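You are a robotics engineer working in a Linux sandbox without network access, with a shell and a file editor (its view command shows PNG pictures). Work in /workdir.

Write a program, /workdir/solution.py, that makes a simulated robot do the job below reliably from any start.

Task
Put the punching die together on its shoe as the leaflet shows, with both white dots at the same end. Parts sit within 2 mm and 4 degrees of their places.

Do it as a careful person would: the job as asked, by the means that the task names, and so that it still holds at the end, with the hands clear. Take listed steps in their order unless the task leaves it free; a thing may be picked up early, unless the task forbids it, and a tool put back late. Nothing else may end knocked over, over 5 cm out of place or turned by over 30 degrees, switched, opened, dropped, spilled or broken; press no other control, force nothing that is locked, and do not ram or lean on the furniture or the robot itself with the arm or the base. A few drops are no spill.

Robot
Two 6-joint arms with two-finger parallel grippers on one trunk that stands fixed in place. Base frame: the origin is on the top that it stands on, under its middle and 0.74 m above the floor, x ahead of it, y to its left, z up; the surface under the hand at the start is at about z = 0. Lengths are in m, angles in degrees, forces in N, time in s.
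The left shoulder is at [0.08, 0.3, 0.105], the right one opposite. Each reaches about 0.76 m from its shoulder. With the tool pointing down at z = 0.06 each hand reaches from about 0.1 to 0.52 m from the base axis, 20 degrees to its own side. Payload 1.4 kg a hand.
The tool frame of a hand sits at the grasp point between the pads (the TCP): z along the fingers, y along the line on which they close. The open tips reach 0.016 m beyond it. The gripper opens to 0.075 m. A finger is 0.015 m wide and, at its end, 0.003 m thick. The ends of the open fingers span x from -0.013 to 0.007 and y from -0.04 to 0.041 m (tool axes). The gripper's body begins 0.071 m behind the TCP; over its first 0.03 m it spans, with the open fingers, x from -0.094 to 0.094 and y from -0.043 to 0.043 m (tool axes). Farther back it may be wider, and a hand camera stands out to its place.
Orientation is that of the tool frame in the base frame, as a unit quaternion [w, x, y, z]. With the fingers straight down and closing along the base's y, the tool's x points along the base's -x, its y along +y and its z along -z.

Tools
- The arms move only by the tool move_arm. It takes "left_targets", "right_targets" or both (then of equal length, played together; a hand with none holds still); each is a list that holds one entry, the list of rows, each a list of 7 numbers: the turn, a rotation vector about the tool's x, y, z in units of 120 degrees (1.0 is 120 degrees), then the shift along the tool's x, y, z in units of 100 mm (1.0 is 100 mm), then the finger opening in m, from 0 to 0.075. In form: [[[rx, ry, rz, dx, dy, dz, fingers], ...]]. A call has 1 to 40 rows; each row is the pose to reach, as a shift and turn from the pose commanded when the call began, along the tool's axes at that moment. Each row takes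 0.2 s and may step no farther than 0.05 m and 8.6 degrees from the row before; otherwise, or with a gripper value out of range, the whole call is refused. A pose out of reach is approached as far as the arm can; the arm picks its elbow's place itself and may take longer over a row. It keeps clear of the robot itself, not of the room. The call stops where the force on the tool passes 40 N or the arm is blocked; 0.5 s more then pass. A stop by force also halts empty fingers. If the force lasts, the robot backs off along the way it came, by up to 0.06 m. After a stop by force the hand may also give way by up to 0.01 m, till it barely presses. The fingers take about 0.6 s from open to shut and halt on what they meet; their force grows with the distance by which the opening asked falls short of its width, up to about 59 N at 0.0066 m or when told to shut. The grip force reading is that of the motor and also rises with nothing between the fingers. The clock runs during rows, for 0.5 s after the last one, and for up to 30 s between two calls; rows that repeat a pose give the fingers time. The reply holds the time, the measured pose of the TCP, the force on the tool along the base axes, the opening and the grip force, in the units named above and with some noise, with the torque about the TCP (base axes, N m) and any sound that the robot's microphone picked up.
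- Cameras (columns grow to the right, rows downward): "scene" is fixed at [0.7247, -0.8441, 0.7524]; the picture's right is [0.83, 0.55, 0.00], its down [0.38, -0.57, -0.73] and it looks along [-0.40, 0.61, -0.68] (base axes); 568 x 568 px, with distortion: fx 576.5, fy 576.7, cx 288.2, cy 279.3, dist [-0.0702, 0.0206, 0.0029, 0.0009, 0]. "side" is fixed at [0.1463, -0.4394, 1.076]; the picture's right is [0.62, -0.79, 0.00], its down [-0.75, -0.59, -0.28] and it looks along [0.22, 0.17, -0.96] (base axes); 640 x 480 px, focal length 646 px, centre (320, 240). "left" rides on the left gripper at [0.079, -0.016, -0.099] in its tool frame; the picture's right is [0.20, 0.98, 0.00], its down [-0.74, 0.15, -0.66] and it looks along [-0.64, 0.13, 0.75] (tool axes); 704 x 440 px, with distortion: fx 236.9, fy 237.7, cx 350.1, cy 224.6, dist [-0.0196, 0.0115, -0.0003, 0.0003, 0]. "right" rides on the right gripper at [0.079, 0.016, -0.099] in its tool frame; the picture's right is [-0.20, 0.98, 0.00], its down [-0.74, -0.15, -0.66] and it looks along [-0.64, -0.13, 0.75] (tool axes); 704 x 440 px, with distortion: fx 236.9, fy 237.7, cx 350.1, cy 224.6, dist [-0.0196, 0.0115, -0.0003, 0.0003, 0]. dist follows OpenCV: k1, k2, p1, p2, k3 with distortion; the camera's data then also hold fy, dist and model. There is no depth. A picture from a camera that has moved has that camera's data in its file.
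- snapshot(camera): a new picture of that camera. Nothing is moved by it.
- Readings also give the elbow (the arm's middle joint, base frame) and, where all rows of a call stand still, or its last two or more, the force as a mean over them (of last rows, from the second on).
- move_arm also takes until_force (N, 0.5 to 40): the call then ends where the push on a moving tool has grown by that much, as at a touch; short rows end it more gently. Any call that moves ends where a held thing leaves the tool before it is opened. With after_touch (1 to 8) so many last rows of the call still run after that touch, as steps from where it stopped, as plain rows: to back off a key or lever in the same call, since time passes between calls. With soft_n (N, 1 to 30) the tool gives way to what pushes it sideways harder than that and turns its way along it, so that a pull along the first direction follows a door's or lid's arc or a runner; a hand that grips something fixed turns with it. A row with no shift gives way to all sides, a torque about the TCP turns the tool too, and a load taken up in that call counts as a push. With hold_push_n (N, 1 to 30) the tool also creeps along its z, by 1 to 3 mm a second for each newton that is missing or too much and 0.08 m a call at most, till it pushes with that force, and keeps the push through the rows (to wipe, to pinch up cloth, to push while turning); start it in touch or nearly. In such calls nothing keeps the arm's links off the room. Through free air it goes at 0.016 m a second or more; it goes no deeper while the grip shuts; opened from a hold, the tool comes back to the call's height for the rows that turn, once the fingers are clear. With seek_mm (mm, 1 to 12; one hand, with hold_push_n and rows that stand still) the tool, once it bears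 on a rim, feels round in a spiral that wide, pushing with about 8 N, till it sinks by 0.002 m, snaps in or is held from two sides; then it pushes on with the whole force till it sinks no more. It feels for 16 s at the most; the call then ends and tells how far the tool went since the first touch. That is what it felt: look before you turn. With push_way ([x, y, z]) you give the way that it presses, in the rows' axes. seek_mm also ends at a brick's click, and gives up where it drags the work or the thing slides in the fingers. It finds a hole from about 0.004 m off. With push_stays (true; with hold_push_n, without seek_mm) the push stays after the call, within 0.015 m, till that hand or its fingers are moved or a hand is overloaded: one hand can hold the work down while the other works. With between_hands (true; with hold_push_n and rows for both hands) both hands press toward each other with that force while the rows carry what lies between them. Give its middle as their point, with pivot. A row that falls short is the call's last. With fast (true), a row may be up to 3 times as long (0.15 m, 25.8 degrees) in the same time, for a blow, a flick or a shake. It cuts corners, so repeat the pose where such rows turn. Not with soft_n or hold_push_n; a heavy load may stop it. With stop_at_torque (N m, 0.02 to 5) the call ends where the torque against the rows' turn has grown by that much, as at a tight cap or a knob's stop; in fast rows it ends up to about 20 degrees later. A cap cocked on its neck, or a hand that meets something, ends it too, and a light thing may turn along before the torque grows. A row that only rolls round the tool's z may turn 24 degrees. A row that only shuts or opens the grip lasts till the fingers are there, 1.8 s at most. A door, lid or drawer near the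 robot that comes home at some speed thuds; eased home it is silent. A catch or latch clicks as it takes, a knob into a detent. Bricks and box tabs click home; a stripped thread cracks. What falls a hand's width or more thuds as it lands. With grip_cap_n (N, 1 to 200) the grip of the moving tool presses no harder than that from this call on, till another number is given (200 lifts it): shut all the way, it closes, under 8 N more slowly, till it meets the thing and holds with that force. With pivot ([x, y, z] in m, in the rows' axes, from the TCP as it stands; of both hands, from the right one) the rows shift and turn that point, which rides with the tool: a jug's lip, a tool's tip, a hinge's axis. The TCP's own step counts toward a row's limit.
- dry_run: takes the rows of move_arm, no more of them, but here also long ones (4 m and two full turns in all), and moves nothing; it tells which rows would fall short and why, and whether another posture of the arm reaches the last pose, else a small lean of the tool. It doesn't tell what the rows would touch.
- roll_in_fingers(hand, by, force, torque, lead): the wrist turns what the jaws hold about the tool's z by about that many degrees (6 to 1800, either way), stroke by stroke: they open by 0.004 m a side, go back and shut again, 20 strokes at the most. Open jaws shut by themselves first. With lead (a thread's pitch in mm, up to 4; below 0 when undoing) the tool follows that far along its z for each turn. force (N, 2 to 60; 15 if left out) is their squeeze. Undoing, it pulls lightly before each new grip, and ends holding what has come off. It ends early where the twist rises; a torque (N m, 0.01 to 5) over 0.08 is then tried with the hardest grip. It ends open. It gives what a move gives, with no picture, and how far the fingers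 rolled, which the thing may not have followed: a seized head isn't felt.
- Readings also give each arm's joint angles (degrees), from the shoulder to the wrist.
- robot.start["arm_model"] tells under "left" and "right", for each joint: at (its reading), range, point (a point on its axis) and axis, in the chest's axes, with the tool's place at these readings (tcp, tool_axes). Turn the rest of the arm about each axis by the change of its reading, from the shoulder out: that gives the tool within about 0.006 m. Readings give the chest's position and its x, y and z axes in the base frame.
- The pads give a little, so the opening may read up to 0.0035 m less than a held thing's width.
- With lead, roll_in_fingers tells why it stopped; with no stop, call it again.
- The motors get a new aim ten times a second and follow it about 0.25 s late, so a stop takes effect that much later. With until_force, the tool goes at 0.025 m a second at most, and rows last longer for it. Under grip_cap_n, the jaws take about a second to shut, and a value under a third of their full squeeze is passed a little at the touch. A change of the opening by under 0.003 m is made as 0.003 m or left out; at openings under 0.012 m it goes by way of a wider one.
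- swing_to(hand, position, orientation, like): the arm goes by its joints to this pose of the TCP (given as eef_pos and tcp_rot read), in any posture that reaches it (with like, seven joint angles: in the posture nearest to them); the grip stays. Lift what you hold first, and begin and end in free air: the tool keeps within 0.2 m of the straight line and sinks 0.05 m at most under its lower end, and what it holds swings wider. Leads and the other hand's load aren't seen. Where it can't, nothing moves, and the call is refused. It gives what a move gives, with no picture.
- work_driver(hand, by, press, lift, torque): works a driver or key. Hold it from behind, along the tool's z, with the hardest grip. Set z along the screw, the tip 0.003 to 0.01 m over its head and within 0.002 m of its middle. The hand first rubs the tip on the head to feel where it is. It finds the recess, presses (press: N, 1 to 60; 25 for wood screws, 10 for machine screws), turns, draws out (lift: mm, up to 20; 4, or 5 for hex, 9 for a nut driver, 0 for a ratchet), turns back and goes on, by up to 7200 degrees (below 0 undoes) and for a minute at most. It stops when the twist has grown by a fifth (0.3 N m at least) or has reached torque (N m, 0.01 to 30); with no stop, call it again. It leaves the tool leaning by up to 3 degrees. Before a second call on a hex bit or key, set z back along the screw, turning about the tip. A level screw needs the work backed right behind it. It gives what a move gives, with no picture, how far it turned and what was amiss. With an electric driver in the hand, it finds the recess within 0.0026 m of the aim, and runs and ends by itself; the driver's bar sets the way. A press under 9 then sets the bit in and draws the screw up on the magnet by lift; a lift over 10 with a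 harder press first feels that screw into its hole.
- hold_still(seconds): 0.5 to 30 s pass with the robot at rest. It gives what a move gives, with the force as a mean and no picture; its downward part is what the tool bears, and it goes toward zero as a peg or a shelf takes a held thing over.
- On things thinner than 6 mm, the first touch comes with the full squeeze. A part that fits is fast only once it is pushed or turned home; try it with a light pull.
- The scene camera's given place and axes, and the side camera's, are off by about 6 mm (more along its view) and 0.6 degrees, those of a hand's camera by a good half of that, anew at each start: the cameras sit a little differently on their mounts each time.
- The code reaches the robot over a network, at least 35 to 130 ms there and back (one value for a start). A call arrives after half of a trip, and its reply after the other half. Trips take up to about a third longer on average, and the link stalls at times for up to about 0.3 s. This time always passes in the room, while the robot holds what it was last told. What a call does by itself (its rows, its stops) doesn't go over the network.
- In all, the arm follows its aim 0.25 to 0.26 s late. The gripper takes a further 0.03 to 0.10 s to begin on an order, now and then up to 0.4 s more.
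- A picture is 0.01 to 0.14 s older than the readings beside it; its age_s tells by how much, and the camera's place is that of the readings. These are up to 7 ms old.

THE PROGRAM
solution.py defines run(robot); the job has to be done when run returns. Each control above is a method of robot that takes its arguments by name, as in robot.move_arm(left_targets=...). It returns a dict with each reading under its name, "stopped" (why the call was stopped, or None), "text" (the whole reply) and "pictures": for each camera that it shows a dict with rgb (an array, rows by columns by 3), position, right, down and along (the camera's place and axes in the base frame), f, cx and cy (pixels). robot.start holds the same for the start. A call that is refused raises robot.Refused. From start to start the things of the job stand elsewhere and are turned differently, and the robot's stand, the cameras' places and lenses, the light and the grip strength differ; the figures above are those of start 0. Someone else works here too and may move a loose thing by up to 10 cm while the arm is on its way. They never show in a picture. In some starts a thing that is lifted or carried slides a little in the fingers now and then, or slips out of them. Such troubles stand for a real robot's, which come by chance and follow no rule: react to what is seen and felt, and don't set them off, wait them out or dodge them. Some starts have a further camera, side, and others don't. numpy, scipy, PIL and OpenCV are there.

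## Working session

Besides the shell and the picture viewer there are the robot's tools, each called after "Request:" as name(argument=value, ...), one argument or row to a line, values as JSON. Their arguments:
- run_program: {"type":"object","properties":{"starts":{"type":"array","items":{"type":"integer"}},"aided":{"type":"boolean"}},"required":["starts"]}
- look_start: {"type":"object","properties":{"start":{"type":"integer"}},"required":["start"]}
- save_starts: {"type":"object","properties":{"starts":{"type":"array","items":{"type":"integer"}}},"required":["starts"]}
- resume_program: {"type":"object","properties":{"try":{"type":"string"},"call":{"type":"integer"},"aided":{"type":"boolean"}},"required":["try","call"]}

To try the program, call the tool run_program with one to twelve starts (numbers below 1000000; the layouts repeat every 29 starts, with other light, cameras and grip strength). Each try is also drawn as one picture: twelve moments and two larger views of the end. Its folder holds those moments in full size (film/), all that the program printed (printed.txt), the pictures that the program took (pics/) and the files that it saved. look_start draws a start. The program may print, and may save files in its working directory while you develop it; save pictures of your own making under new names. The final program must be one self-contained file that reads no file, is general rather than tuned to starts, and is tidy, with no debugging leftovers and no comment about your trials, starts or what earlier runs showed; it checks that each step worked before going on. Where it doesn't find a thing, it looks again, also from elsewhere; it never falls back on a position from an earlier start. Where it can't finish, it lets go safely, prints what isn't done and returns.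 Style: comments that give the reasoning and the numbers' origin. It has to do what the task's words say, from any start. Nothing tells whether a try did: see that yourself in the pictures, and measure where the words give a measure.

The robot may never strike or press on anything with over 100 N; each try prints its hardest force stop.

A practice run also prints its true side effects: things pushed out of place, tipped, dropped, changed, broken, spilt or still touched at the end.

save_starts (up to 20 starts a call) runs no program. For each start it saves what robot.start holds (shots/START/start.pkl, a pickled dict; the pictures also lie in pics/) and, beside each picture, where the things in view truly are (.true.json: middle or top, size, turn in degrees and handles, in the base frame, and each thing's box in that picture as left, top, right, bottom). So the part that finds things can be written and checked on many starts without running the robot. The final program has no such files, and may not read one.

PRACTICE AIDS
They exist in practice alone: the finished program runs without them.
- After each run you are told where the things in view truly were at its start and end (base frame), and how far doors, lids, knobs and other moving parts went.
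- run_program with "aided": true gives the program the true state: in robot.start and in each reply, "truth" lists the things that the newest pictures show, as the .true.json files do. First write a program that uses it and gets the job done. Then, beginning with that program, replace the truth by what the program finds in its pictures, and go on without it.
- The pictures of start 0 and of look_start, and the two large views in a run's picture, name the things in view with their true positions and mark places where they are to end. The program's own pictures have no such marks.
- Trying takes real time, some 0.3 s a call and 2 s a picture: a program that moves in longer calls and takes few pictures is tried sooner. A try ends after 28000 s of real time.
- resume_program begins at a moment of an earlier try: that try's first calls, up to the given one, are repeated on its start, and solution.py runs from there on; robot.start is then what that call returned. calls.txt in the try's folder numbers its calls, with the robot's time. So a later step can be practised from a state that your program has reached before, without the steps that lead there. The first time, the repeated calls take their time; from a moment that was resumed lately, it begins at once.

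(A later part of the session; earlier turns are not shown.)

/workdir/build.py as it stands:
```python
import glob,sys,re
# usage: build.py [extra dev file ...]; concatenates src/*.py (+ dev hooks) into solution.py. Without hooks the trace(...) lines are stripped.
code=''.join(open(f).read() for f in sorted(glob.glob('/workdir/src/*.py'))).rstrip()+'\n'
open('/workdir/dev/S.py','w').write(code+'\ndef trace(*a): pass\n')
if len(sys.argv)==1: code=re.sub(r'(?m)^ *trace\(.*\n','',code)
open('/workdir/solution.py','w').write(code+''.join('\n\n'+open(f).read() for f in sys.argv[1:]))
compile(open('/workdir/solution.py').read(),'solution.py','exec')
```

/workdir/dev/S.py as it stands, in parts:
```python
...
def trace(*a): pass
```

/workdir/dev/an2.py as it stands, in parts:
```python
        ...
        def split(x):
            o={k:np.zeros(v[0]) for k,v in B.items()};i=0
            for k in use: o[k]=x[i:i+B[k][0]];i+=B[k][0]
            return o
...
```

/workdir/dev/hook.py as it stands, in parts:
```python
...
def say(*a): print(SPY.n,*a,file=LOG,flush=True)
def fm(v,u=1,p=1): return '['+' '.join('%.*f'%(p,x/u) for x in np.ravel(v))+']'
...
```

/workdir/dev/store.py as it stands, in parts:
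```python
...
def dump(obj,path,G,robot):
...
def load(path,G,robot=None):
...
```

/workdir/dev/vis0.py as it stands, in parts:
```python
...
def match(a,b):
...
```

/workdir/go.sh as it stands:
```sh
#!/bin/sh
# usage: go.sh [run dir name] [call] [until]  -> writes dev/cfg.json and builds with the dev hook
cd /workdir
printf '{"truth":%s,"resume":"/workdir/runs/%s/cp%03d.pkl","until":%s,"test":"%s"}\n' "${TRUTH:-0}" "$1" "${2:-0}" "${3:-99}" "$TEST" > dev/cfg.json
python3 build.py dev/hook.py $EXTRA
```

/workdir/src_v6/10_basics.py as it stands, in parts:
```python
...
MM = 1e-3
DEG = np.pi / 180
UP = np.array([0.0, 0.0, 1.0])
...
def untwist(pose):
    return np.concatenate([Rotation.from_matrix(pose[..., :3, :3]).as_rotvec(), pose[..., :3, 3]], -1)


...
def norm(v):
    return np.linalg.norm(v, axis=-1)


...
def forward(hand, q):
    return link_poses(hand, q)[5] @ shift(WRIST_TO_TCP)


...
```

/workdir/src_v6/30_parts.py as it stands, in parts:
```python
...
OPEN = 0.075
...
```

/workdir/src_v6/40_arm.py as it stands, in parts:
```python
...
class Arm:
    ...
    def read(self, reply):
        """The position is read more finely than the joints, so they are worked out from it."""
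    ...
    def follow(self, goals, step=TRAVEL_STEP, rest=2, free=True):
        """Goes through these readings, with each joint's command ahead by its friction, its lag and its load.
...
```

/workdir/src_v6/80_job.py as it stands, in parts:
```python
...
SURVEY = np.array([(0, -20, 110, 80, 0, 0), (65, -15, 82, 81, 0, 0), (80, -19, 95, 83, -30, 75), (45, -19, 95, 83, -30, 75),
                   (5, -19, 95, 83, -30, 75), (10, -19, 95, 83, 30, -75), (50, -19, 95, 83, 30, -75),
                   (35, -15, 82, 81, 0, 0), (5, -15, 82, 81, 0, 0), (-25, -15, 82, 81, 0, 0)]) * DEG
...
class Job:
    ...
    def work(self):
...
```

```bash
cd /workdir && cat > dev/t385.py <<'E'
def t385(job):
    inner=SPY.r.move_arm
    class R:
        def __getattr__(s,k): return getattr(real,k)
        def move_arm(s,**a):
            out=real.move_arm(**a)
            rows=[v for k,v in a.items() if k.endswith('targets')][0][0]
            say('MOVE',len(rows),'rows; keys',[k for k in out if not k.startswith(('left_','right_'))],'| stopped',out['stopped'],'|',' // '.join(l for l in out['text'].split('\n') if not l.startswith(('left_','right_','chest')))[:700])
            if SPY.n>=205: raise KeyboardInterrupt
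            return out
    real=SPY.r;SPY.r=R()
    job.work()
E
cp -r src src_v6b 2>/dev/null; TEST=t385 EXTRA=dev/t385.py ./go.sh 026_start385 198
```

```text
(no output)
```

Request:
resume_program(
  try="026_start385",
  call=198,
)

```text
start 385: the program ran to its end; ended at 379 s after 8 calls; force stops 0; side effects: none; picture: runs/027_start385/film.png
truly, at the start (base frame, m): die shoe middle [0.361, 0.193, 0.012], turned 171.0 degrees; guide pillar middle [0.27, 0.53, 0.06], turned -90.0 degrees; spacer collar middle [0.282, -0.068, 0.007], turned 47.0 degrees; guide pillar middle [0.27, 0.473, 0.06], turned -90.0 degrees; spacer collar middle [0.149, 0.069, 0.007], turned 164.0 degrees; small die button middle [0.222, 0.197, 0.014], turned 171.0 degrees; red die spring middle [0.181, 0.206, 0.014], turned 71.0 degrees; small punch middle [0.304, 0.467, 0.023], turned 44.0 degrees; large die button middle [0.416, 0.084, 0.014], turned -110.0 degrees; yellow die spring middle [0.336, 0.039, 0.014], turned -51.0 degrees; large punch middle [0.212, 0.25, 0.023], turned 99.0 degrees; stripper plate middle [0.421, 0.563, 0.006], turned 116.0 degrees; top plate middle [0.282, -0.154, 0.023], turned -169.0 degrees; strip stock carton middle [0.63, -0.28, 0.035], turned -94.0 degrees
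truly, at the end (base frame, m): die shoe middle [0.361, 0.193, 0.012], turned 171.0 degrees; guide pillar middle [0.148, 0.575, 0.008], turned -42.0 degrees; spacer collar middle [0.282, -0.068, 0.007], turned 47.0 degrees; guide pillar middle [0.435, 0.181, 0.061], turned -139.0 degrees; spacer collar middle [0.149, 0.069, 0.007], turned 164.0 degrees; small die button middle [0.386, 0.189, 0.019], turned -178.0 degrees; red die spring middle [0.181, 0.206, 0.014], turned 71.0 degrees; small punch middle [0.304, 0.467, 0.023], turned 44.0 degrees; large die button middle [0.337, 0.197, 0.02], turned -101.0 degrees; yellow die spring middle [0.336, 0.039, 0.014], turned -51.0 degrees; large punch middle [0.212, 0.25, 0.023], turned 99.0 degrees; stripper plate middle [0.421, 0.563, 0.006], turned 116.0 degrees; top plate middle [0.282, -0.154, 0.023], turned -169.0 degrees; strip stock carton middle [0.63, -0.28, 0.035], turned -94.0 degrees
calls 205 real 10 MB 233
```

```bash
cd /workdir && cat runs/027_start385/trace.txt | cut -c1-900
```

```text
198 CHECKPOINT
198 PLAN pillar 74 at [0.198 0.615] left cost 21.9 pitch -40 drop 0  t 1
198 MOVE 22 rows; keys ['stopped', 'text', 'time_s', "left joints allow a turn about the tool's z of", 'chest position', 'chest axes', 'pictures'] | stopped None | time_s: 372.9 // left joints allow a turn about the tool's z of: [90.0, -160.0]
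199 MOVE 3 rows; keys ['stopped', 'text', 'time_s', "left joints allow a turn about the tool's z of", 'chest position', 'chest axes', 'pictures'] | stopped None | time_s: 374.2 // left joints allow a turn about the tool's z of: [90.0, -160.0]
200  travel left [88 -41 151 30 27 28] err [-0.3 0.4 -0.0] bias [0.1 0.0 0.0 -0.1 0.2 0.1]
201  look grain 455 links 152 own [-0.02 0.10 0.08] [-0.1 -0.3 0.1]
201   fit loose pillar sup 0.40 n 99 x [0.0 -0.0 -0.2] [-0.2 -0.8 -0.1] -0.00 doubt [0.00 0.00 0.19] [0.56 0.81 0.49]
201 TROUBLE the pillar is not where it was | width 30.0 tool [120 524 83]
202  look grain 0 links 152 own [0.00 0.00 0.00] [0.0 0.0 0.0]
202 MOVE 17 rows; keys ['stopped', 'text', 'time_s', 'left hand out of reach, approached as far as the arm can', "left joints allow a turn about the tool's z of", 'chest position', 'chest axes', 'pictures'] | stopped None | time_s: 375.9 // left hand out of reach, approached as far as the arm can: row 2 (row 2: the arm would meet the robot's body; short by 0.008 m and 6.0 degrees) // left joints allow a turn about the tool's z of: [100.0, 0.0]
203  travel left [54 -9 104 80 -6 -30] err [-67.6 38.9 -79.5] bias [-6.0 6.0 -6.0 6.0 -6.0 -6.0]
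203 MOVE 4 rows; keys ['stopped', 'text', 'time_s', "left joints allow a turn about the tool's z of", 'chest position', 'chest axes', 'pictures'] | stopped None | time_s: 377.8 // left joints allow a turn about the tool's z of: [100.0, 0.0]
205  look grain 608 links 260 own [-0.08 0.26 0.17] [0.6 -0.3 -0.0]
205 MOVE 12 rows; keys ['stopped', 'text', 'time_s', 'left hand out of reach, approached as far as the arm can', "left joints allow a turn about the tool's z of", 'chest position', 'chest axes', 'pictures'] | stopped None | time_s: 379.2 // left hand out of reach, approached as far as the arm can: row 1 (row 1: the arm would meet the robot's body; short by 0.003 m and 4.0 degrees) // left joints allow a turn about the tool's z of: [100.0, 0.0]
```

```bash
cd /workdir
cat src/10_basics.py | sed -n 1,150p
```

```text
import collections
import functools
import itertools

import cv2
import numpy as np
from numpy.linalg import inv as inverse
from scipy.ndimage import gaussian_filter1d
from scipy.sparse import csr_matrix
from scipy.spatial import ConvexHull
from scipy.spatial.distance import cdist
from scipy.spatial.transform import Rotation

MM = 1e-3
DEG = np.pi / 180
UP = np.array([0.0, 0.0, 1.0])


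# ---------------------------------------------------------------------------
# Poses: 4 x 4 matrices. Most helpers also take stacks of them.
# ---------------------------------------------------------------------------

def shift(x, y=0.0, z=0.0):
    """A pure translation, from three numbers or from a stack of points."""
    p = np.array([x, y, z]) if np.ndim(x) == 0 else np.asarray(x)
    pose = np.zeros(p.shape[:-1] + (4, 4)) + np.eye(4)
    pose[..., :3, 3] = p
    return pose


def spin(axis, angle):
    """A pure turn about coordinate axis 0, 1 or 2."""
    i, j = (axis + 1) % 3, (axis + 2) % 3
    pose = np.zeros(np.shape(angle) + (4, 4)) + np.eye(4)
    pose[..., i, i] = pose[..., j, j] = np.cos(angle)
    pose[..., j, i] = np.sin(angle)
    pose[..., i, j] = -np.sin(angle)
    return pose


def twist(x):
    """The pose given by a rotation vector x[:3] and a shift x[3:]."""
    x = np.asarray(x, float)
    pose = shift(x[..., 3:])
    pose[..., :3, :3] = Rotation.from_rotvec(x[..., :3].reshape(-1, 3)).as_matrix().reshape(x.shape[:-1] + (3, 3))
    return pose


def untwist(pose):
    return np.concatenate([Rotation.from_matrix(pose[..., :3, :3]).as_rotvec(), pose[..., :3, 3]], -1)


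def apply(pose, points):
    """Points (n x 3, or one point) carried by a pose or by each pose of a stack."""
    points = np.asarray(points, float)
    moved = points @ np.swapaxes(pose[..., :3, :3], -1, -2)
    return moved + (pose[..., :3, 3] if points.ndim == 1 else pose[..., None, :3, 3])


def standing(x, y, yaw=0.0, z=0.0):
    return shift(x, y, z) @ spin(2, yaw)


def yaw_of(pose):
    return np.arctan2(pose[..., 1, 0], pose[..., 0, 0])


def lean_of(pose):
    return np.arccos(np.clip(pose[..., 2, 2], -1, 1))


def wrap(angle):
    return (angle + np.pi) % (2 * np.pi) - np.pi


def norm(v):
    return np.linalg.norm(v, axis=-1)


def unit(v):
    return v / np.maximum(norm(v), 1e-12)[..., None]


def in_batches(function, stack, axes, size):
    """Applies a function to a stack of items with that many axes each, so many at a time, which keeps its arrays small."""
    outer = stack.shape[:stack.ndim - axes]
    items = stack.reshape((-1,) + stack.shape[len(outer):])
    results = np.concatenate([function(items[i:i + size]) for i in range(0, max(len(items), 1), size)])
    return results.reshape(outer + results.shape[1:])


# ---------------------------------------------------------------------------
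# Arm kinematics. Lengths and limits are those of robot.start["arm_model"];
# the left arm is the right one's mirror image in its readings only.
# ---------------------------------------------------------------------------

SIDE = {"right": 1, "left": -1}
JOINT_AXES = (2, 1, 1, 1, 0, 2)
JOINT_STEPS = np.array([[0, 0, 0], [0.02, 0, 0], [0, 0, 0.264], [-0.06, 0, 0.245], [0, 0, 0.0739], [0, 0, 0]])
WRIST_TO_TCP = np.array([0.044, 0, 0.1664])
ELBOW_BEND = np.arctan2(0.06, 0.245)


def arm_base(hand):
    return np.array([0.06, -0.3 * SIDE[hand], 0.105])


def link_poses(hand, q):
    pose, poses = shift(arm_base(hand)), []
    for j, axis in enumerate(JOINT_AXES):
        pose = pose @ shift(JOINT_STEPS[j]) @ spin(axis, q[..., j])
        poses.append(pose)
    return poses


def forward(hand, q):
    return link_poses(hand, q)[5] @ shift(WRIST_TO_TCP)


def joints_for(hand, tool):
    """Closed-form inverse kinematics, elbow up; NaN where the pose is out of reach."""
    wrist = apply(tool, -WRIST_TO_TCP) - arm_base(hand)
    q1 = np.arctan2(wrist[..., 1], wrist[..., 0])
    m = spin(2, -q1) @ tool
    pitch = np.arctan2(m[..., 0, 2], m[..., 2, 2]) % (2 * np.pi)
    q5 = -np.arcsin(np.clip(m[..., 1, 2], -1, 1))
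    q6 = np.arctan2(m[..., 1, 0], m[..., 1, 1])
    upper, fore, last = norm(JOINT_STEPS[2:5])
    r = norm(wrist[..., :2]) - JOINT_STEPS[1, 0] - last * np.sin(pitch)
    z = wrist[..., 2] - last * np.cos(pitch)
    cosine = (r * r + z * z - upper ** 2 - fore ** 2) / (2 * upper * fore)
    bend = np.arccos(np.where(abs(cosine) < 1, cosine, np.nan))
    q2 = np.arctan2(r, z) - np.arctan2(fore * np.sin(bend), upper + fore * cosine)
    q3 = bend + ELBOW_BEND
    return np.stack([q1, q2, q3, pitch - q2 - q3, q5, q6], -1)


def jacobian(hand, q):
    """Turn and shift of the TCP (base axes) for each joint's unit turn."""
    links = link_poses(hand, q)
    tcp = apply(links[5], WRIST_TO_TCP)
    axes = np.array([link[:3, axis] for link, axis in zip(links, JOINT_AXES)])
    return np.hstack([axes, np.cross(axes, tcp - np.array([link[:3, 3] for link in links]))]).T


def tool_pose(point, heading, pitch):
    """The tool at a point with its jaws level, fingers leaning by pitch toward the heading."""
    return shift(np.asarray(point, float)) @ spin(2, heading) @ spin(1, np.pi - pitch)
```

```bash
cd /workdir && cat > dev/tprobe.py <<'E'
import re
def dry(arm,qs):
    steps=untwist(inverse(forward(arm.hand,arm.aim))@forward(arm.hand,qs))
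    rows=np.c_[steps[:,:3]/(120*DEG),steps[:,3:]/0.1,np.full(len(qs),OPEN)]
    return SPY.dry_run(**{arm.hand+'_targets':[rows.tolist()]})
def tprobe(job):
    import pickle
    for a in job.arms: a.follow([SURVEY[0]])
    for a in job.arms: a.follow([a.parked])
    arm=[a for a in job.arms if a.hand=='left'][0]
    out=dry(arm,np.linspace(arm.q,np.array([88,-70,151,30,0,0])*DEG,20));say({k:v for k,v in out.items() if k!='pictures'})
    res=[]
    def sweep(name,a,b,n=30):
        a,b=np.array(a,float),np.array(b,float)
        qs=np.vstack([np.linspace(arm.q/DEG,a,5)[1:],np.linspace(a,b,n)])
        try: out=dry(arm,qs*DEG)
        except Exception as e: say(name,a,'refused',str(e)[:100]);return
        res.append((name,qs,out['text']))
    for q1 in (0,45,60,75,90,105,120,138):
        for q3,q4 in ((110,60),(150,30)):
            sweep('q2',[q1,-10,q3,q4,0,0],[q1,-83,q3,q4,0,0])
    for q2 in (-50,-25,0,25):
        for q4 in (-20,10,40,70):
            sweep('q3',[0,q2,100,q4,0,0],[0,q2,172,q4,0,0])
    for q2,q3,q4 in ((-15,82,81),(-10,110,80),(10,110,60),(30,90,60),(-20,140,40)):
        for q6 in (0,90,-90):
            sweep('q1',[-25,q2,q3,q4,0,q6],[-135,q2,q3,q4,0,q6])
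    pickle.dump(res,open('probe.pkl','wb'))
    # what is the command after a row that falls short?
    def raw(rows):
        out=SPY.move_arm(left_targets=[rows]);arm.read(out)
        say('raw',fm(out['left_eef_pos'],MM),fm(arm.q,DEG),out['stopped'],[v for k,v in out.items() if 'reach' in k]);return out
    arm.follow([np.array([20,40,45,30,0,0])*DEG],rest=5);say('start',fm(forward('left',arm.q)[:3,3],MM),fm(forward('left',arm.aim)[:3,3],MM))
    T=forward('left',arm.aim);d=T[:3,:3].T@np.array([np.cos(20*DEG),np.sin(20*DEG),0])
    raw([[0,0,0,*(d*0.15*k),OPEN] for k in (1,2,3,4,5,6,7,7,7)])
    raw([[0,0,0,0,0,0,OPEN]]*3)
    raw([[0,0,0,*(-d*0.15*k),OPEN] for k in (1,2,3,4,4,4,4)])
    out=SPY.swing_to(hand='left',position=SPY.last['left_eef_pos'],orientation=SPY.last['left_tcp_rot']);say('swing',fm(out['left_eef_pos'],MM),out['time_s'],out['stopped'])
E
TEST=tprobe EXTRA=dev/tprobe.py ./go.sh none 0
```

```text
(no output)
```

Request:
run_program(
  starts=[0],
)

```text
start 0: the program ran to its end; ended at 15 s after 53 calls; force stops 1, the hardest at 40 N; side effects: none; picture: runs/028_start0/film.png
truly, at the start (base frame, m): die shoe middle [0.54, -0.189, 0.012], turned -48.0 degrees; guide pillar middle [0.17, 0.0, 0.06], turned -45.0 degrees; spacer collar middle [0.493, -0.292, 0.007], turned -57.0 degrees; guide pillar middle [0.21, -0.04, 0.06], turned -45.0 degrees; spacer collar middle [0.462, -0.254, 0.007], turned 63.0 degrees; small die button middle [0.433, -0.104, 0.014], turned 80.0 degrees; red die spring middle [0.467, -0.445, 0.014], turned -73.0 degrees; small punch middle [0.343, -0.283, 0.023], turned -146.0 degrees; large die button middle [0.427, -0.381, 0.014], turned 85.0 degrees; yellow die spring middle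 [0.561, -0.461, 0.014], turned 54.0 degrees; large punch middle [0.403, -0.29, 0.023], turned -77.0 degrees; stripper plate middle [0.352, -0.018, 0.006], turned -7.0 degrees; top plate middle [0.411, -0.516, 0.023], turned 144.0 degrees; spotting blue tin middle [0.339, 0.339, 0.03], turned -45.0 degrees; leaflet middle [0.614, 0.003, 0.133], turned -49.0 degrees
truly, at the end (base frame, m): die shoe middle [0.54, -0.189, 0.012], turned -48.0 degrees; guide pillar middle [0.17, 0.0, 0.06], turned -45.0 degrees; spacer collar middle [0.493, -0.292, 0.007], turned -57.0 degrees; guide pillar middle [0.21, -0.04, 0.06], turned -45.0 degrees; spacer collar middle [0.462, -0.254, 0.007], turned 63.0 degrees; small die button middle [0.433, -0.104, 0.014], turned 80.0 degrees; red die spring middle [0.467, -0.445, 0.014], turned -73.0 degrees; small punch middle [0.343, -0.283, 0.023], turned -146.0 degrees; large die button middle [0.427, -0.381, 0.014], turned 85.0 degrees; yellow die spring middle [0.561, -0.461, 0.014], turned 54.0 degrees; large punch middle [0.403, -0.29, 0.023], turned -77.0 degrees; stripper plate middle [0.352, -0.018, 0.006], turned -7.0 degrees; top plate middle [0.411, -0.516, 0.023], turned 144.0 degrees; spotting blue tin middle [0.339, 0.339, 0.03], turned -45.0 degrees
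MM))
    ~~~~~~~~~~^^^^^^^^^^^^^^^^^^^^^^^^^^^^^^^^^^^^^^^^^^
  File "solution.py", line 526, in follow
    self.play(aims)
    ~~~~~~~~~^^^^^^
  File "solution.py", line 501, in play
    raise Trouble(reply["stopped"])
<run_path>.Trouble: stopped in row 5 (left hand): the force on the tool passed its limit at 40 N (the readings are from after the stop); the commanded pose is now the measured one

calls 53 real 12 MB 91
```

```bash
cd /workdir && head -c 1800 runs/028_start0/trace.txt; echo; python3 - <<'E'
import pickle,re
import numpy as np
res=pickle.load(open('runs/028_start0/probe.pkl','rb'))
print(res[0][2][:600]);print()
for name,qs,text in res:
    m=re.findall(r'row (\d+): ([^;)]*)',text)
    if m:
        i=int(m[0][0])-1;print(name,np.round(qs[i]),i,m[0][1][:50],len(m))
    else: print(name,'ok to',np.round(qs[-1]),text[:60].replace('\n',' '))
E
```

```text
5 {'stopped': None, 'text': 'every row is in reach', 'every row is in reach': ''}
53 STOPPED stopped in row 5 (left hand): the force on the tool passed its limit at 40 N (the readings are from after the stop); the commanded pose is now the measured one | time_s: 15.2
left_eef_pos: [0.3412, 0.4253, 0.2906]
left_tcp_rot: [0.308, -0.203, 0.927, 0.064]
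left_wrist_force: [1.1, 0.6, 3.5]
left_ft_torque: [0.04, -0.02, 0.07]
left_width: 0.0751
left_gripper_force: 0.1
left_joint angles: [-24.1, -6.3, 0.0, 75.8, 73.8, 90.0, 0.5]
left_elbow: [0.052, 0.2962, 0.
53 Traceback (most recent call last):
  File "solution.py", line 2478, in run
    if CFG.get('test'): globals()[CFG['test']](job)
                        ~~~~~~~~~~~~~~~~~~~~~~^^^^^
  File "solution.py", line 2519, in tprobe
    arm.follow([np.array([20,40,45,30,0,0])*DEG],rest=5);say('start',fm(forward('left',arm.q)[:3,3],MM),fm(forward('left',arm.aim)[:3,3],MM))
    ~~~~~~~~~~^^^^^^^^^^^^^^^^^^^^^^^^^^^^^^^^^^^^^^^^^^
  File "solution.py", line 526, in follow
    self.play(aims)
    ~~~~~~~~~^^^^^^
  File "solution.py", line 501, in play
    raise Trouble(reply["stopped"])
<run_path>.Trouble: stopped in row 5 (left hand): the force on the tool passed its limit at 40 N (the readings are from after the stop); the commanded pose is now the measured one


every row is in reach

q2 ok to [  0. -83. 110.  60.   0.   0.] every row is in reach
q2 ok to [  0. -83. 150.  30.   0.   0.] every row is in reach
q2 ok to [ 45. -83. 110.  60.   0.   0.] every row is in reach
q2 ok to [ 45. -83. 150.  30.   0.   0.] every row is in reach
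q2 [ 60. -73. 110.  60.   0.   0.] 29 the arm would meet the robot's body 1
q2 ok to [ 60. -83. 150.  30.   0.   0.] every row is in reach
q2 [ 75. -73. 110.  60.   0.   0.] 29 the arm would meet the robot's body 1
q2 [ 75. -10. 150.  30.   0.   0.] 3 the arm would meet the robot's body 1
q2 ok to [ 90. -83. 110.  60.   0.   0.] every row is in reach
q2 [ 90. -10. 150.  30.   0.   0.] 3 the arm would meet the robot's body 1
q2 ok to [105. -83. 110.  60.   0.   0.] every row is in reach
q2 [105. -10. 150.  30.   0.   0.] 3 the arm would meet the robot's body 1
q2 ok to [120. -83. 110.  60.   0.   0.] every row is in reach
q2 [120. -10. 150.  30.   0.   0.] 3 the arm would meet the robot's body 1
q2 ok to [138. -83. 110.  60.   0.   0.] every row is in reach
q2 [138. -10. 150.  30.   0.   0.] 3 the arm would meet the robot's body 1
q3 ok to [  0. -50. 172. -20.   0.   0.] every row is in reach
q3 ok to [  0. -50. 172.  10.   0.   0.] every row is in reach
q3 [  0. -50. 145.  40.   0.   0.] 22 the arm would meet the robot's body 1
q3 [  0. -50. 135.  70.   0.   0.] 18 the arm would meet the robot's body 1
q3 ok to [  0. -25. 172. -20.   0.   0.] every row is in reach
q3 ok to [  0. -25. 172.  10.   0.   0.] every row is in reach
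q3 [  0. -25. 145.  40.   0.   0.] 22 the arm would meet the robot's body 1
q3 [  0. -25. 135.  70.   0.   0.] 18 the arm would meet the robot's body 1
q3 ok to [  0.   0. 172. -20.   0.   0.] every row is in reach
q3 ok to [  0.   0. 172.  10.   0.   0.] every row is in reach
q3 [  0.   0. 145.  40.   0.   0.] 22 the arm would meet the robot's body 1
q3 [  0.   0. 135.  70.   0.   0.] 18 the arm would meet the robot's body 1
q3 ok to [  0.  25. 172. -20.   0.   0.] every row is in reach
q3 [  0.  25. 167.  10.   0.   0.] 31 the arm would meet the robot's body 1
q3 [  0.  25. 145.  40.   0.   0.] 22 the arm would meet the robot's body 1
q3 [  0.  25. 135.  70.   0.   0.] 18 the arm would meet the robot's body 1
q1 ok to [-135.  -15.   82.   81.    0.    0.] every row is in reach
q1 [-78. -15.  82.  81.   0.  90.] 18 joint 4 at its end (1 is at the shoulder 1
q1 [-105.  -15.   82.   81.    0.  -90.] 25 the arm would meet the robot's body 1
q1 [-108.  -10.  110.   80.    0.    0.] 26 the arm would meet the robot's body 1
q1 [-67. -10. 110.  80.   0.  90.] 15 joint 4, 6 at its end (1 is at the shoulder 1
q1 [-108.  -10.  110.   80.    0.  -90.] 26 the arm would meet the robot's body 1
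q1 [-86.  10. 110.  60.   0.   0.] 20 the arm would meet the robot's body 1
q1 [-67.  10. 110.  60.   0.  90.] 15 joint 6 at its end (1 is at the shoulder 1
q1 [-86.  10. 110.  60.   0. -90.] 20 the arm would meet the robot's body 1
q1 [-89.  30.  90.  60.   0.   0.] 21 the arm would meet the robot's body 1
q1 [-67.  30.  90.  60.   0.  90.] 15 joint 6 at its end (1 is at the shoulder 1
q1 [-89.  30.  90.  60.   0. -90.] 21 the arm would meet the robot's body 1
q1 [-93. -20. 140.  40.   0.   0.] 22 the arm would meet the robot's body 1
q1 [-74. -20. 140.  40.   0.  90.] 17 joint 6 at its end (1 is at the shoulder 1
q1 [-89. -20. 140.  40.   0. -90.] 21 the arm would meet the robot's body 1
```

```bash
cd /workdir && cat > dev/tprobe.py <<'E'
def dry(arm,qs):
    steps=untwist(inverse(forward(arm.hand,arm.aim))@forward(arm.hand,qs))
    rows=np.c_[steps[:,:3]/(120*DEG),steps[:,3:]/0.1,np.full(len(qs),OPEN)]
    return SPY.dry_run(**{arm.hand+'_targets':[rows.tolist()]})
def tprobe(job):
    import pickle
    for a in job.arms: a.follow([SURVEY[0]])
    arm=[a for a in job.arms if a.hand=='right'][0]
    res=[]
    def sweep(name,a,b,n=30):
        a,b=np.array(a,float),np.array(b,float)
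        qs=np.vstack([np.linspace(arm.q/DEG,a,9)[1:],np.linspace(a,b,n)])
        try: out=dry(arm,qs*DEG)
        except Exception as e: say(name,a,'refused',str(e)[:100]);return
        res.append((name,qs,out['text']))
    for q4 in (15,25,35,55,83):
        for q5,q6 in ((0,0),(0,60),(0,-100),(30,30),(-30,30),(60,0)):
            sweep('q3',[0,-25,112,q4,q5,q6],[0,-25,170,q4,q5,q6])
    pickle.dump(res,open('probe.pkl','wb'))
    def raw(rows):
        out=SPY.move_arm(right_targets=[rows]);arm.read(out)
        say('raw',fm(out['right_eef_pos'],MM),fm(arm.q,DEG),out['stopped'],out['time_s'],[v for k,v in out.items() if 'reach' in k]);return out
    def sync():
        out=SPY.swing_to(hand='right',position=SPY.last['right_eef_pos'],orientation=SPY.last['right_tcp_rot']);arm.read(out);say('swing',fm(out['right_eef_pos'],MM),fm(arm.q,DEG),out['time_s'],out['stopped'])
        arm.aim,arm.goal=arm.q.copy(),arm.q.copy()
    # toward its own upper arm
    arm.follow([np.array([-10,-25,120,70,0,0])*DEG],rest=5);say('start',fm(forward('right',arm.q)[:3,3],MM),fm(forward('right',arm.aim)[:3,3],MM))
    T=forward('right',arm.aim);d=T[:3,:3].T@-np.array([np.cos(-10*DEG),np.sin(-10*DEG),0])
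    raw([[0,0,0,*(d*0.3*k),OPEN] for k in (1,2,3,4,4,4)])
    raw([[0,0,0,0,0,0,OPEN]]*3)
    raw([[0,0,0,*(-d*0.3*k),OPEN] for k in (1,2,2,2,2)])
    sync()
    # stretched upward
    arm.follow([np.array([-20,-10,45,40,0,0])*DEG],rest=5);say('start',fm(forward('right',arm.q)[:3,3],MM),fm(forward('right',arm.aim)[:3,3],MM))
    T=forward('right',arm.aim);d=T[:3,:3].T@UP
    raw([[0,0,0,*(d*0.1*k),OPEN] for k in (1,2,3,4,5,6,6,6)])
    raw([[0,0,0,0,0,0,OPEN]]*3)
    raw([[0,0,0,*(-d*0.3*k),OPEN] for k in (1,2,2,2,2)])
    sync()
E
TEST=tprobe EXTRA=dev/tprobe.py ./go.sh none 0
python3 - <<'E'
import re,glob
import numpy as np
v=[]
for f in sorted(glob.glob('/workdir/runs/02[2-6]_*/trace.txt')):
    for l in open(f):
        m=re.match(r'(\d+)\s+travel (\w+) \[(.*?)\] err',l)
        if m:
            q=np.array(m[3].split(),float);v.append((q[2]+q[3]/3,f[14:26],m[1],q))
v.sort(key=lambda x:-x[0])
print(np.percentile([x[0] for x in v],[50,90,97,99]))
for x in v[:22]: print(round(x[0]),*x[1:])
E
```

```text
[116.         135.33333333 142.71666667 151.36666667]
163 026_start387 604 [-20. -35. 137.  77.  -2. -29.]
162 026_start393 82 [-36. -35. 140.  65.  -8. -41.]
161 026_start385 200 [ 88. -41. 151.  30.  27.  28.]
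161 023_start306 391 [ 10. -26. 135.  77.   2. -15.]
161 026_start393 452 [  9. -26. 135.  77.   2. -15.]
160 026_start385 208 [ 90. -38. 150.  31.  30.  31.]
160 026_start385 224 [ 91. -38. 150.  31.  31.  32.]
160 026_start387 470 [  0. -18. 138.  67.  -4.  44.]
160 026_start385 236 [ 90. -37. 150.  30.  30.  32.]
160 026_start387 492 [ 78.   4. 135.  74.  22. -34.]
159 023_start306 82 [-32. -30. 138.  64.  -4. -28.]
159 024_start340 378 [ 28. -33. 135.  71.   2.  29.]
157 026_start387 205 [115. -28. 141.  49.  46.  66.]
157 024_start330 480 [  1. -28. 133.  71.   3.  20.]
156 026_start387 430 [ 13. -28. 133.  69.  -5. -25.]
156 024_start340 315 [ 17. -26. 136.  59.   3.  17.]
156 025_start353 217 [-33. -25. 139.  50.  -3. -13.]
155 026_start385 250 [ 79. -31. 143.  37.  19.  26.]
155 026_start380 301 [134. -25. 132.  68.   0. -66.]
154 026_start380 318 [139. -22. 131.  68.   5. -61.]
153 025_start355 295 [-70. -23. 134.  58.  -0. -11.]
153 026_start385 230 [ 83. -28. 141.  37.  21.  30.]
```

Request:
run_program(
  starts=[0],
)

```text
start 0: the program ran to its end; ended at 25 s after 43 calls; force stops 0; side effects: none; picture: runs/029_start0/film.png
truly, at the start (base frame, m): die shoe middle [0.54, -0.189, 0.012], turned -48.0 degrees; guide pillar middle [0.17, 0.0, 0.06], turned -45.0 degrees; spacer collar middle [0.493, -0.292, 0.007], turned -57.0 degrees; guide pillar middle [0.21, -0.04, 0.06], turned -45.0 degrees; spacer collar middle [0.462, -0.254, 0.007], turned 63.0 degrees; small die button middle [0.433, -0.104, 0.014], turned 80.0 degrees; red die spring middle [0.467, -0.445, 0.014], turned -73.0 degrees; small punch middle [0.343, -0.283, 0.023], turned -146.0 degrees; large die button middle [0.427, -0.381, 0.014], turned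 85.0 degrees; yellow die spring middle [0.561, -0.461, 0.014], turned 54.0 degrees; large punch middle [0.403, -0.29, 0.023], turned -77.0 degrees; stripper plate middle [0.352, -0.018, 0.006], turned -7.0 degrees; top plate middle [0.411, -0.516, 0.023], turned 144.0 degrees; spotting blue tin middle [0.339, 0.339, 0.03], turned -45.0 degrees; leaflet middle [0.614, 0.003, 0.133], turned -49.0 degrees
truly, at the end (base frame, m): die shoe middle [0.54, -0.189, 0.012], turned -48.0 degrees; guide pillar middle [0.17, 0.0, 0.06], turned -45.0 degrees; spacer collar middle [0.493, -0.292, 0.007], turned -57.0 degrees; guide pillar middle [0.21, -0.04, 0.06], turned -45.0 degrees; spacer collar middle [0.462, -0.254, 0.007], turned 63.0 degrees; small die button middle [0.433, -0.104, 0.014], turned 80.0 degrees; red die spring middle [0.467, -0.445, 0.014], turned -73.0 degrees; small punch middle [0.343, -0.283, 0.023], turned -146.0 degrees; large die button middle [0.427, -0.381, 0.014], turned 85.0 degrees; yellow die spring middle [0.561, -0.461, 0.014], turned 54.0 degrees; large punch middle [0.403, -0.29, 0.023], turned -77.0 degrees; stripper plate middle [0.352, -0.018, 0.006], turned -7.0 degrees; top plate middle [0.411, -0.516, 0.023], turned 144.0 degrees; spotting blue tin middle [0.339, 0.339, 0.03], turned -45.0 degrees
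calls 43 real 14 MB 91
```

```bash
cd /workdir && cut -c1-260 runs/029_start0/trace.txt; python3 - <<'E'
import pickle,re
import numpy as np
res=pickle.load(open('runs/029_start0/probe.pkl','rb'))
out=[]
for name,qs,text in res:
    m=re.findall(r'row (\d+): ([^;)]*)',text)
    if m:
        i=int(m[0][0])-1;out.append('%s%s'%(np.round(qs[i,2:]).astype(int),'' if 'body' in m[0][1] else '?'))
    else: out.append('ok%s'%np.round(qs[-1,2:]).astype(int))
for i in range(0,30,6): print(*out[i:i+6])
E
for a in "023_start306 391" "024_start340 378" "026_start387 604" "026_start393 82"; do set -- $a; awk -v a=$2 '$1>=a && $1<=a+6' runs/$1/trace.txt | grep " travel\| down\| glide" | cut -c1-150; done
```

```text
33 start [234.6 -330.4 138.2] [236.4 -330.0 139.2]
34 raw [127.9 -309.9 139.6] [-9.7 -50.8 128.6 85.6 -0.6 -0.0] None 10.4 ["row 4 (row 4: the arm would meet the robot's body; short by 0.004 m and 0.0 degrees)"]
35 raw [125.1 -308.9 139.4] [-9.5 -51.0 128.6 86.3 -0.5 0.5] None 11.6 []
36 raw [179.0 -319.8 138.0] [-10.1 -37.8 125.9 76.9 -0.2 0.8] None 13.2 []
37 swing [178.9 -319.8 137.9] [-10.1 -37.7 125.9 76.9 -0.2 0.9] 13.9 None
39 start [351.3 -407.3 618.3] [351.4 -407.5 621.6]
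40 raw [351.0 -406.7 644.4] [-20.0 3.1 18.1 52.4 0.3 -0.1] None 21.1 ['row 3 (row 3: the arm is stretched; short by 0.011 m and 0.0 degrees)']
41 raw [351.0 -406.9 643.4] [-20.0 3.1 18.1 52.7 0.3 -0.1] None 22.3 []
42 raw [352.6 -407.3 576.9] [-20.0 -21.0 69.2 27.3 0.2 -0.1] None 24.0 []
43 swing [352.4 -407.8 577.2] [-20.2 -21.0 69.2 27.3 0.1 -0.1] 24.8 None
[166  15   0   0] ok[170  15   0  60] ok[ 170   15    0 -100] ok[170  15  30  30] [170  15 -30  30] [164  15  60   0]
[158  25   0   0] ok[170  25   0  60] ok[ 170   25    0 -100] ok[170  25  30  30] ok[170  25 -30  30] [160  25  60   0]
[148  35   0   0] ok[170  35   0  60] ok[ 170   35    0 -100] [162  35  30  30] ok[170  35 -30  30] [152  35  60   0]
[138  55   0   0] [152  55   0  60] [ 156   55    0 -100] [146  55  30  30] [156  55 -30  30] [142  55  60   0]
[130  83   0   0] [132  83   0  60] [ 136   83    0 -100] [136  83  30  30] [140  83 -30  30] [140  83  60   0]
391  travel left [10 -26 135 77 2 -15] err [-1.2 -0.1 0.5] bias [-0.0 -0.1 0.0 -0.1 0.0 -0.1]
393  down  z65.8 rtz [1.0 0.8 -0.5] turn [0.1 -0.1 0.1] eq [0.2 0.1 -0.0 -0.3 -0.1 0.0] Fz 2
394  glide z47.3 rtz [-0.1 0.1 0.2] turn [0.0 -0.1 0.1] eq [0.1 -0.1 -0.0 0.1 -0.0 -0.1] Fz 1
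378  travel right [28 -33 135 71 2 29] err [1.1 0.3 0.9] bias [0.1 -0.1 0.1 -0.0 0.2 0.1]
380  down  z65.4 rtz [-0.2 0.2 -0.9] turn [-0.2 0.2 0.0] eq [0.2 0.3 0.1 -0.1 0.1 0.1] Fz 2
381  glide z46.9 rtz [0.1 -0.1 -0.1] turn [-0.1 0.0 -0.1] eq [0.1 0.1 -0.0 -0.0 0.1 0.1] Fz 1
604  travel left [-20 -35 137 77 -2 -29] err [1.0 -1.8 3.1] bias [0.3 -0.2 0.1 0.1 0.0 0.2]
606  down  z65.4 rtz [3.2 -0.1 0.9] turn [-0.1 0.1 -0.0] eq [-0.1 0.9 -0.6 -0.3 0.1 -0.1] Fz 3
607  glide z46.9 rtz [4.3 0.0 -0.2] turn [-0.4 -0.8 -0.1] eq [-0.1 0.1 -0.0 -1.0 0.2 0.0] Fz 2
82  travel left [-36 -35 140 65 -8 -41] err [-1.2 0.0 0.7] bias [-0.1 0.1 0.0 -0.2 0.0 -0.1]
84  down  z48.1 rtz [0.5 -0.6 -0.7] turn [-0.1 -0.1 -0.1] eq [-0.2 0.0 0.1 -0.3 0.0 -0.1] Fz 2
85  glide z30.3 rtz [0.7 -0.4 -0.3] turn [0.0 0.1 -0.2] eq [-0.1 0.3 -0.1 -0.2 0.1 0.1] Fz 1
```

```bash
cd /workdir
python3 - <<'E'
import re,glob
import numpy as np
rows=[]
for f in sorted(glob.glob('runs/02[2-6]_*/trace.txt')):
    if '026_start385' in f: continue
    for l in open(f):
        m=re.match(r'(\d+)\s+travel (\w+) \[(.*?)\] err \[(.*?)\] bias \[(.*?)\]',l)
        if m:
            q=np.array(m[3].split(),float);e=np.array(m[4].split(),float);b=np.array(m[5].split(),float)
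            rows.append((f[5:17],int(m[1]),m[2],q,e,b))
print(np.percentile(abs(np.array([r[5] for r in rows])),[50,90,99,100],axis=0))
for r in rows:
    if np.linalg.norm(r[4])>8: print(r[0],r[1],r[2][0],r[3],r[4],r[5])
E
for s in 380 383 386 387 393; do echo "== $s"; grep "PLAN\|TROUBLE\|DROP\|search\|STOPPED" runs/026_start$s/trace.txt | tail -9 | cut -c1-170; done
```

```text
[[0.1   0.1   0.2   0.2   0.1   0.1  ]
 [0.3   0.4   0.6   0.4   0.2   0.3  ]
 [1.054 1.054 2.054 3.578 1.    1.2  ]
 [2.7   3.9   6.    6.    2.6   2.7  ]]
023_start303 168 l [-42.   1. 101.  51.   1.   0.] [ 9.9 -1.3  7.9] [-0.   0.4 -0.   1.5  1.3 -0.5]
023_start304 522 l [ 44.  -9. 104.  77.  -4. -26.] [ 9.9 -0.2  2.8] [ 1.4 -1.   0.3  1.7 -0.5 -0.6]
023_start304 590 l [-64. -15. 109.  78.  -2. -27.] [ 4.2 10.4 -0.4] [ 0.3  1.1 -1.3  1.6  0.9 -1.8]
023_start304 598 l [ 44.  -9. 104.  77.  -4. -26.] [ 9.2 -1.2  1.4] [ 1.3 -0.8  0.2  1.7 -0.8 -0.7]
023_start304 666 l [-64. -16. 109.  78.  -2. -27.] [ 2.2 11.8 -1.1] [ 0.2  1.5 -1.7  1.9  1.1 -2.1]
023_start304 670 l [ -4. -15. 109.  78.  -3. -27.] [ 7.8 -3.1  3.8] [ 0.   0.3 -0.6  1.9  0.5 -2.7]
023_start304 672 l [ 26. -15. 109.  78.   6.  32.] [ 7.7 -3.8  1.2] [ 0.7 -0.7 -0.   1.9 -0.2 -2. ]
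023_start304 674 l [ 44.  -9. 104.  77.  -4. -26.] [10.3 -0.9  2. ] [ 1.5 -1.2  0.5  2.  -0.8 -0.8]
023_start304 676 l [ 71.  -9. 104.  77.   5.  30.] [ 7.1 -4.9 -0.1] [ 2.7 -1.2  0.4  1.9 -1.2  0.2]
023_start305 476 l [ 21.  -8. 117.  42.  17.  26.] [-3.  -7.8 -2.7] [ 0.2 -0.4  0.2 -0.7 -1.1 -0.7]
023_start305 536 l [ 21.  -8. 117.  42.  17.  26.] [-2.4 -8.4 -2.5] [ 0.2 -0.1  0.1 -0.6 -1.1 -0.7]
024_start341 414 r [ 24.  11.  93.  68.  -4. -26.] [ 7.4 10.1  4. ] [ 0.   0.2  0.1  1.8  1.6 -0. ]
025_start362 115 l [-26. -12. 116.  68.  -3. -26.] [-10.9   8.4 -13.6] [ 1.3  1.8 -4.3  4.4  2.3 -0.1]
025_start362 121 l [ 21.  24. 114.  65.  42. -58.] [16.5  7.4  3.4] [ 0.5  0.5 -1.3  4.4  0.9 -0.3]
025_start362 134 l [-29. -11. 115.  68.  -3. -26.] [ -9.1   7.  -11.2] [ 1.1  1.8 -3.9  3.9  1.9 -0.3]
025_start362 160 l [ 29. -16. 131.  57.   1.   1.] [-2.3 -4.  -6.6] [-0.2  0.8 -2.6  4.9 -0.6 -0.9]
025_start362 221 l [ 7. 36. 49. 75.  1. -1.] [-6.7 -1.6  7.5] [ 0.7  3.9 -5.7  4.7  1.3 -0.5]
025_start362 256 l [-38.   3.  98.  49.   1.  -1.] [-0.7  2.2 -9.7] [ 1.4  2.6 -4.9  4.7  2.6 -0.2]
025_start362 281 l [-17.  30.  59.  76.   1.  -1.] [-6.6 -0.2  8.9] [ 1.   3.8 -6.   5.5  2.3 -0.4]
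025_start362 301 l [-39.  49.  50.  67.  -0.  -7.] [ 0.5  4.4 -8.2] [ 0.9  3.5 -6.   5.6  2.  -0.5]
025_start376 255 r [-12.  36.  70.  53.  -0.   1.] [-8.2  0.5 -3. ] [ 0.   0.  -0.6  0.8  0.   0.2]
025_start376 363 r [80. 55. 35. 79.  8. 68.] [0.6 8.6 2.8] [ 0.  -0.1  0.3  0.2  0.2  0.1]
026_start387 362 r [57. 48. 41. 72.  0.  0.] [ 0.8 -5.4 11.9] [ 0.3  1.6 -6.   6.   0.3  0. ]
== 380
758   note search pillar [0.45 -0.33] 0.14L[610 -145 3] 0.10U[285 -442 56] 0.10U[555 -175 60] t 2352
763   note search pillar [0.22 0.33] 0.17L[400 415 8] 0.15L[274 412 5] 0.12L[312 504 8] t 2369
767   note search pillar [0.45 0.33] 0.13L[430 385 8] 0.12L[396 420 8] 0.11L[315 501 8] t 2384
772   note search pillar [0.22 -0.55] 0.07U[85 -623 56] 0.07U[85 -617 60] 0.07L[24 -426 8] t 2399
776   note search pillar [0.45 -0.55] 0.19L[379 -736 1] 0.11U[665 -685 60] 0.09L[268 -617 8] t 2414
779   note search pillar [0.22 0.55] 0.22U[54 610 56] 0.21U[54 605 60] 0.15U[105 595 56] t 2423
781   note search pillar [0.45 0.55] 0.23L[287 387 4] 0.11L[401 414 8] 0.10U[256 388 60] t 2432
781 PLAN pillar -74 at [0.418 -0.063] right cost inf pitch -60 drop 0  t 2434
781 TROUBLE hopeless there is no way to bring the pillar to its place
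== 383
151 DROP pillar
153 TROUBLE the held thing left the tool (test) | width 0.0 tool [245 21 155]
161   note search pillar [0.25 0.02] 0.34L[391 72 8] 0.28L[391 72 8] 0.21L[319 200 17] t 386
161 PLAN pillar -74 at [0.190 0.091] right cost 0.0 pitch 10 drop 0  t 389
188 PLAN pillar 74 at [0.425 0.027] left cost 22.5 pitch -45 drop 0 relay [0.28 0.06] t 456
191 TROUBLE the pillar is not where it was | width 29.7 tool [355 122 81]
197   note search pillar [0.39 0.07] 0.31L[402 80 4] 0.21L[417 69 8] 0.16L[287 -139 30] t 480
197 PLAN pillar 74 at [0.436 0.035] right cost inf pitch -60 drop 0  t 482
197 TROUBLE hopeless there is no way to bring the pillar to its place
== 386
290 TROUBLE the pillar does not go in | width 15.0 tool [432 -115 109]
301 PLAN pillar -74 at [0.368 -0.064] right cost 0.0 pitch 10 drop 0  t 806
303 TROUBLE the pillar is not where it was | width 30.0 tool [359 -70 153]
309   note search pillar [0.37 -0.06] 0.33L[331 -10 8] 0.21L[303 -9 8] 0.16U[374 -3 67] t 820
309 PLAN pillar -74 at [0.503 -0.085] right cost 19.6 pitch -40 drop 0  t 822
336 TROUBLE the pillar is not where it was | width 23.8 tool [434 -121 150]
343   note search pillar [0.43 -0.11] 0.47U[433 -115 60] 0.28U[401 -111 80] 0.26U[400 -111 81] t 881
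345 PLAN pillar 74 at [0.387 -0.016] right cost inf pitch -60 drop 0  t 886
345 TROUBLE hopeless there is no way to bring the pillar to its place
== 387
566 PLAN small punch -25 at [0.286 0.025] left cost 0.0 pitch 10 drop 0  t 1310
602 PLAN large punch 25 at [0.146 0.254] left cost 0.3 pitch 5 drop 0  t 1377
611 DROP large punch
613 TROUBLE the held thing left the tool (test) | width 22.6 tool [151 255 57]
624 PLAN large punch 25 at [0.139 0.103] left cost 0.0 pitch 10 drop 0  t 1407
631 TROUBLE the large punch is not where it was | width 0.0 tool [141 93 54]
641   note search large punch [0.14 0.10] 0.38L[22 92 10] 0.16U[289 133 59] 0.16U[327 135 73] t 1432
641 PLAN large punch 25 at [0.043 0.083] right cost inf pitch -60 drop 0  t 1432
641 TROUBLE hopeless there is no way to bring the large punch to its place
== 393
418 PLAN small punch -25 at [0.225 0.389] left cost 0.0 pitch 10 drop 0  t 1048
451 PLAN large punch 25 at [0.134 0.289] left cost 3.1 pitch -10 drop 0  t 1109
459 DROP large punch
461 TROUBLE the held thing left the tool (test) | width 0.0 tool [141 293 88]
469   note search large punch [0.14 0.29] 0.29L[154 270 10] 0.16U[279 161 60] 0.13U[279 161 97] t 1137
473   note search large punch [0.22 0.33] 0.29L[154 270 10] 0.14U[279 161 60] 0.14L[308 188 35] t 1159
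477   note search large punch [0.22 0.11] 0.51L[157 271 7] 0.15L[312 172 28] 0.11L[305 174 35] t 1179
477 PLAN large punch 25 at [0.143 0.289] right cost inf pitch -60 drop 0  t 1180
477 TROUBLE hopeless there is no way to bring the large punch to its place
```

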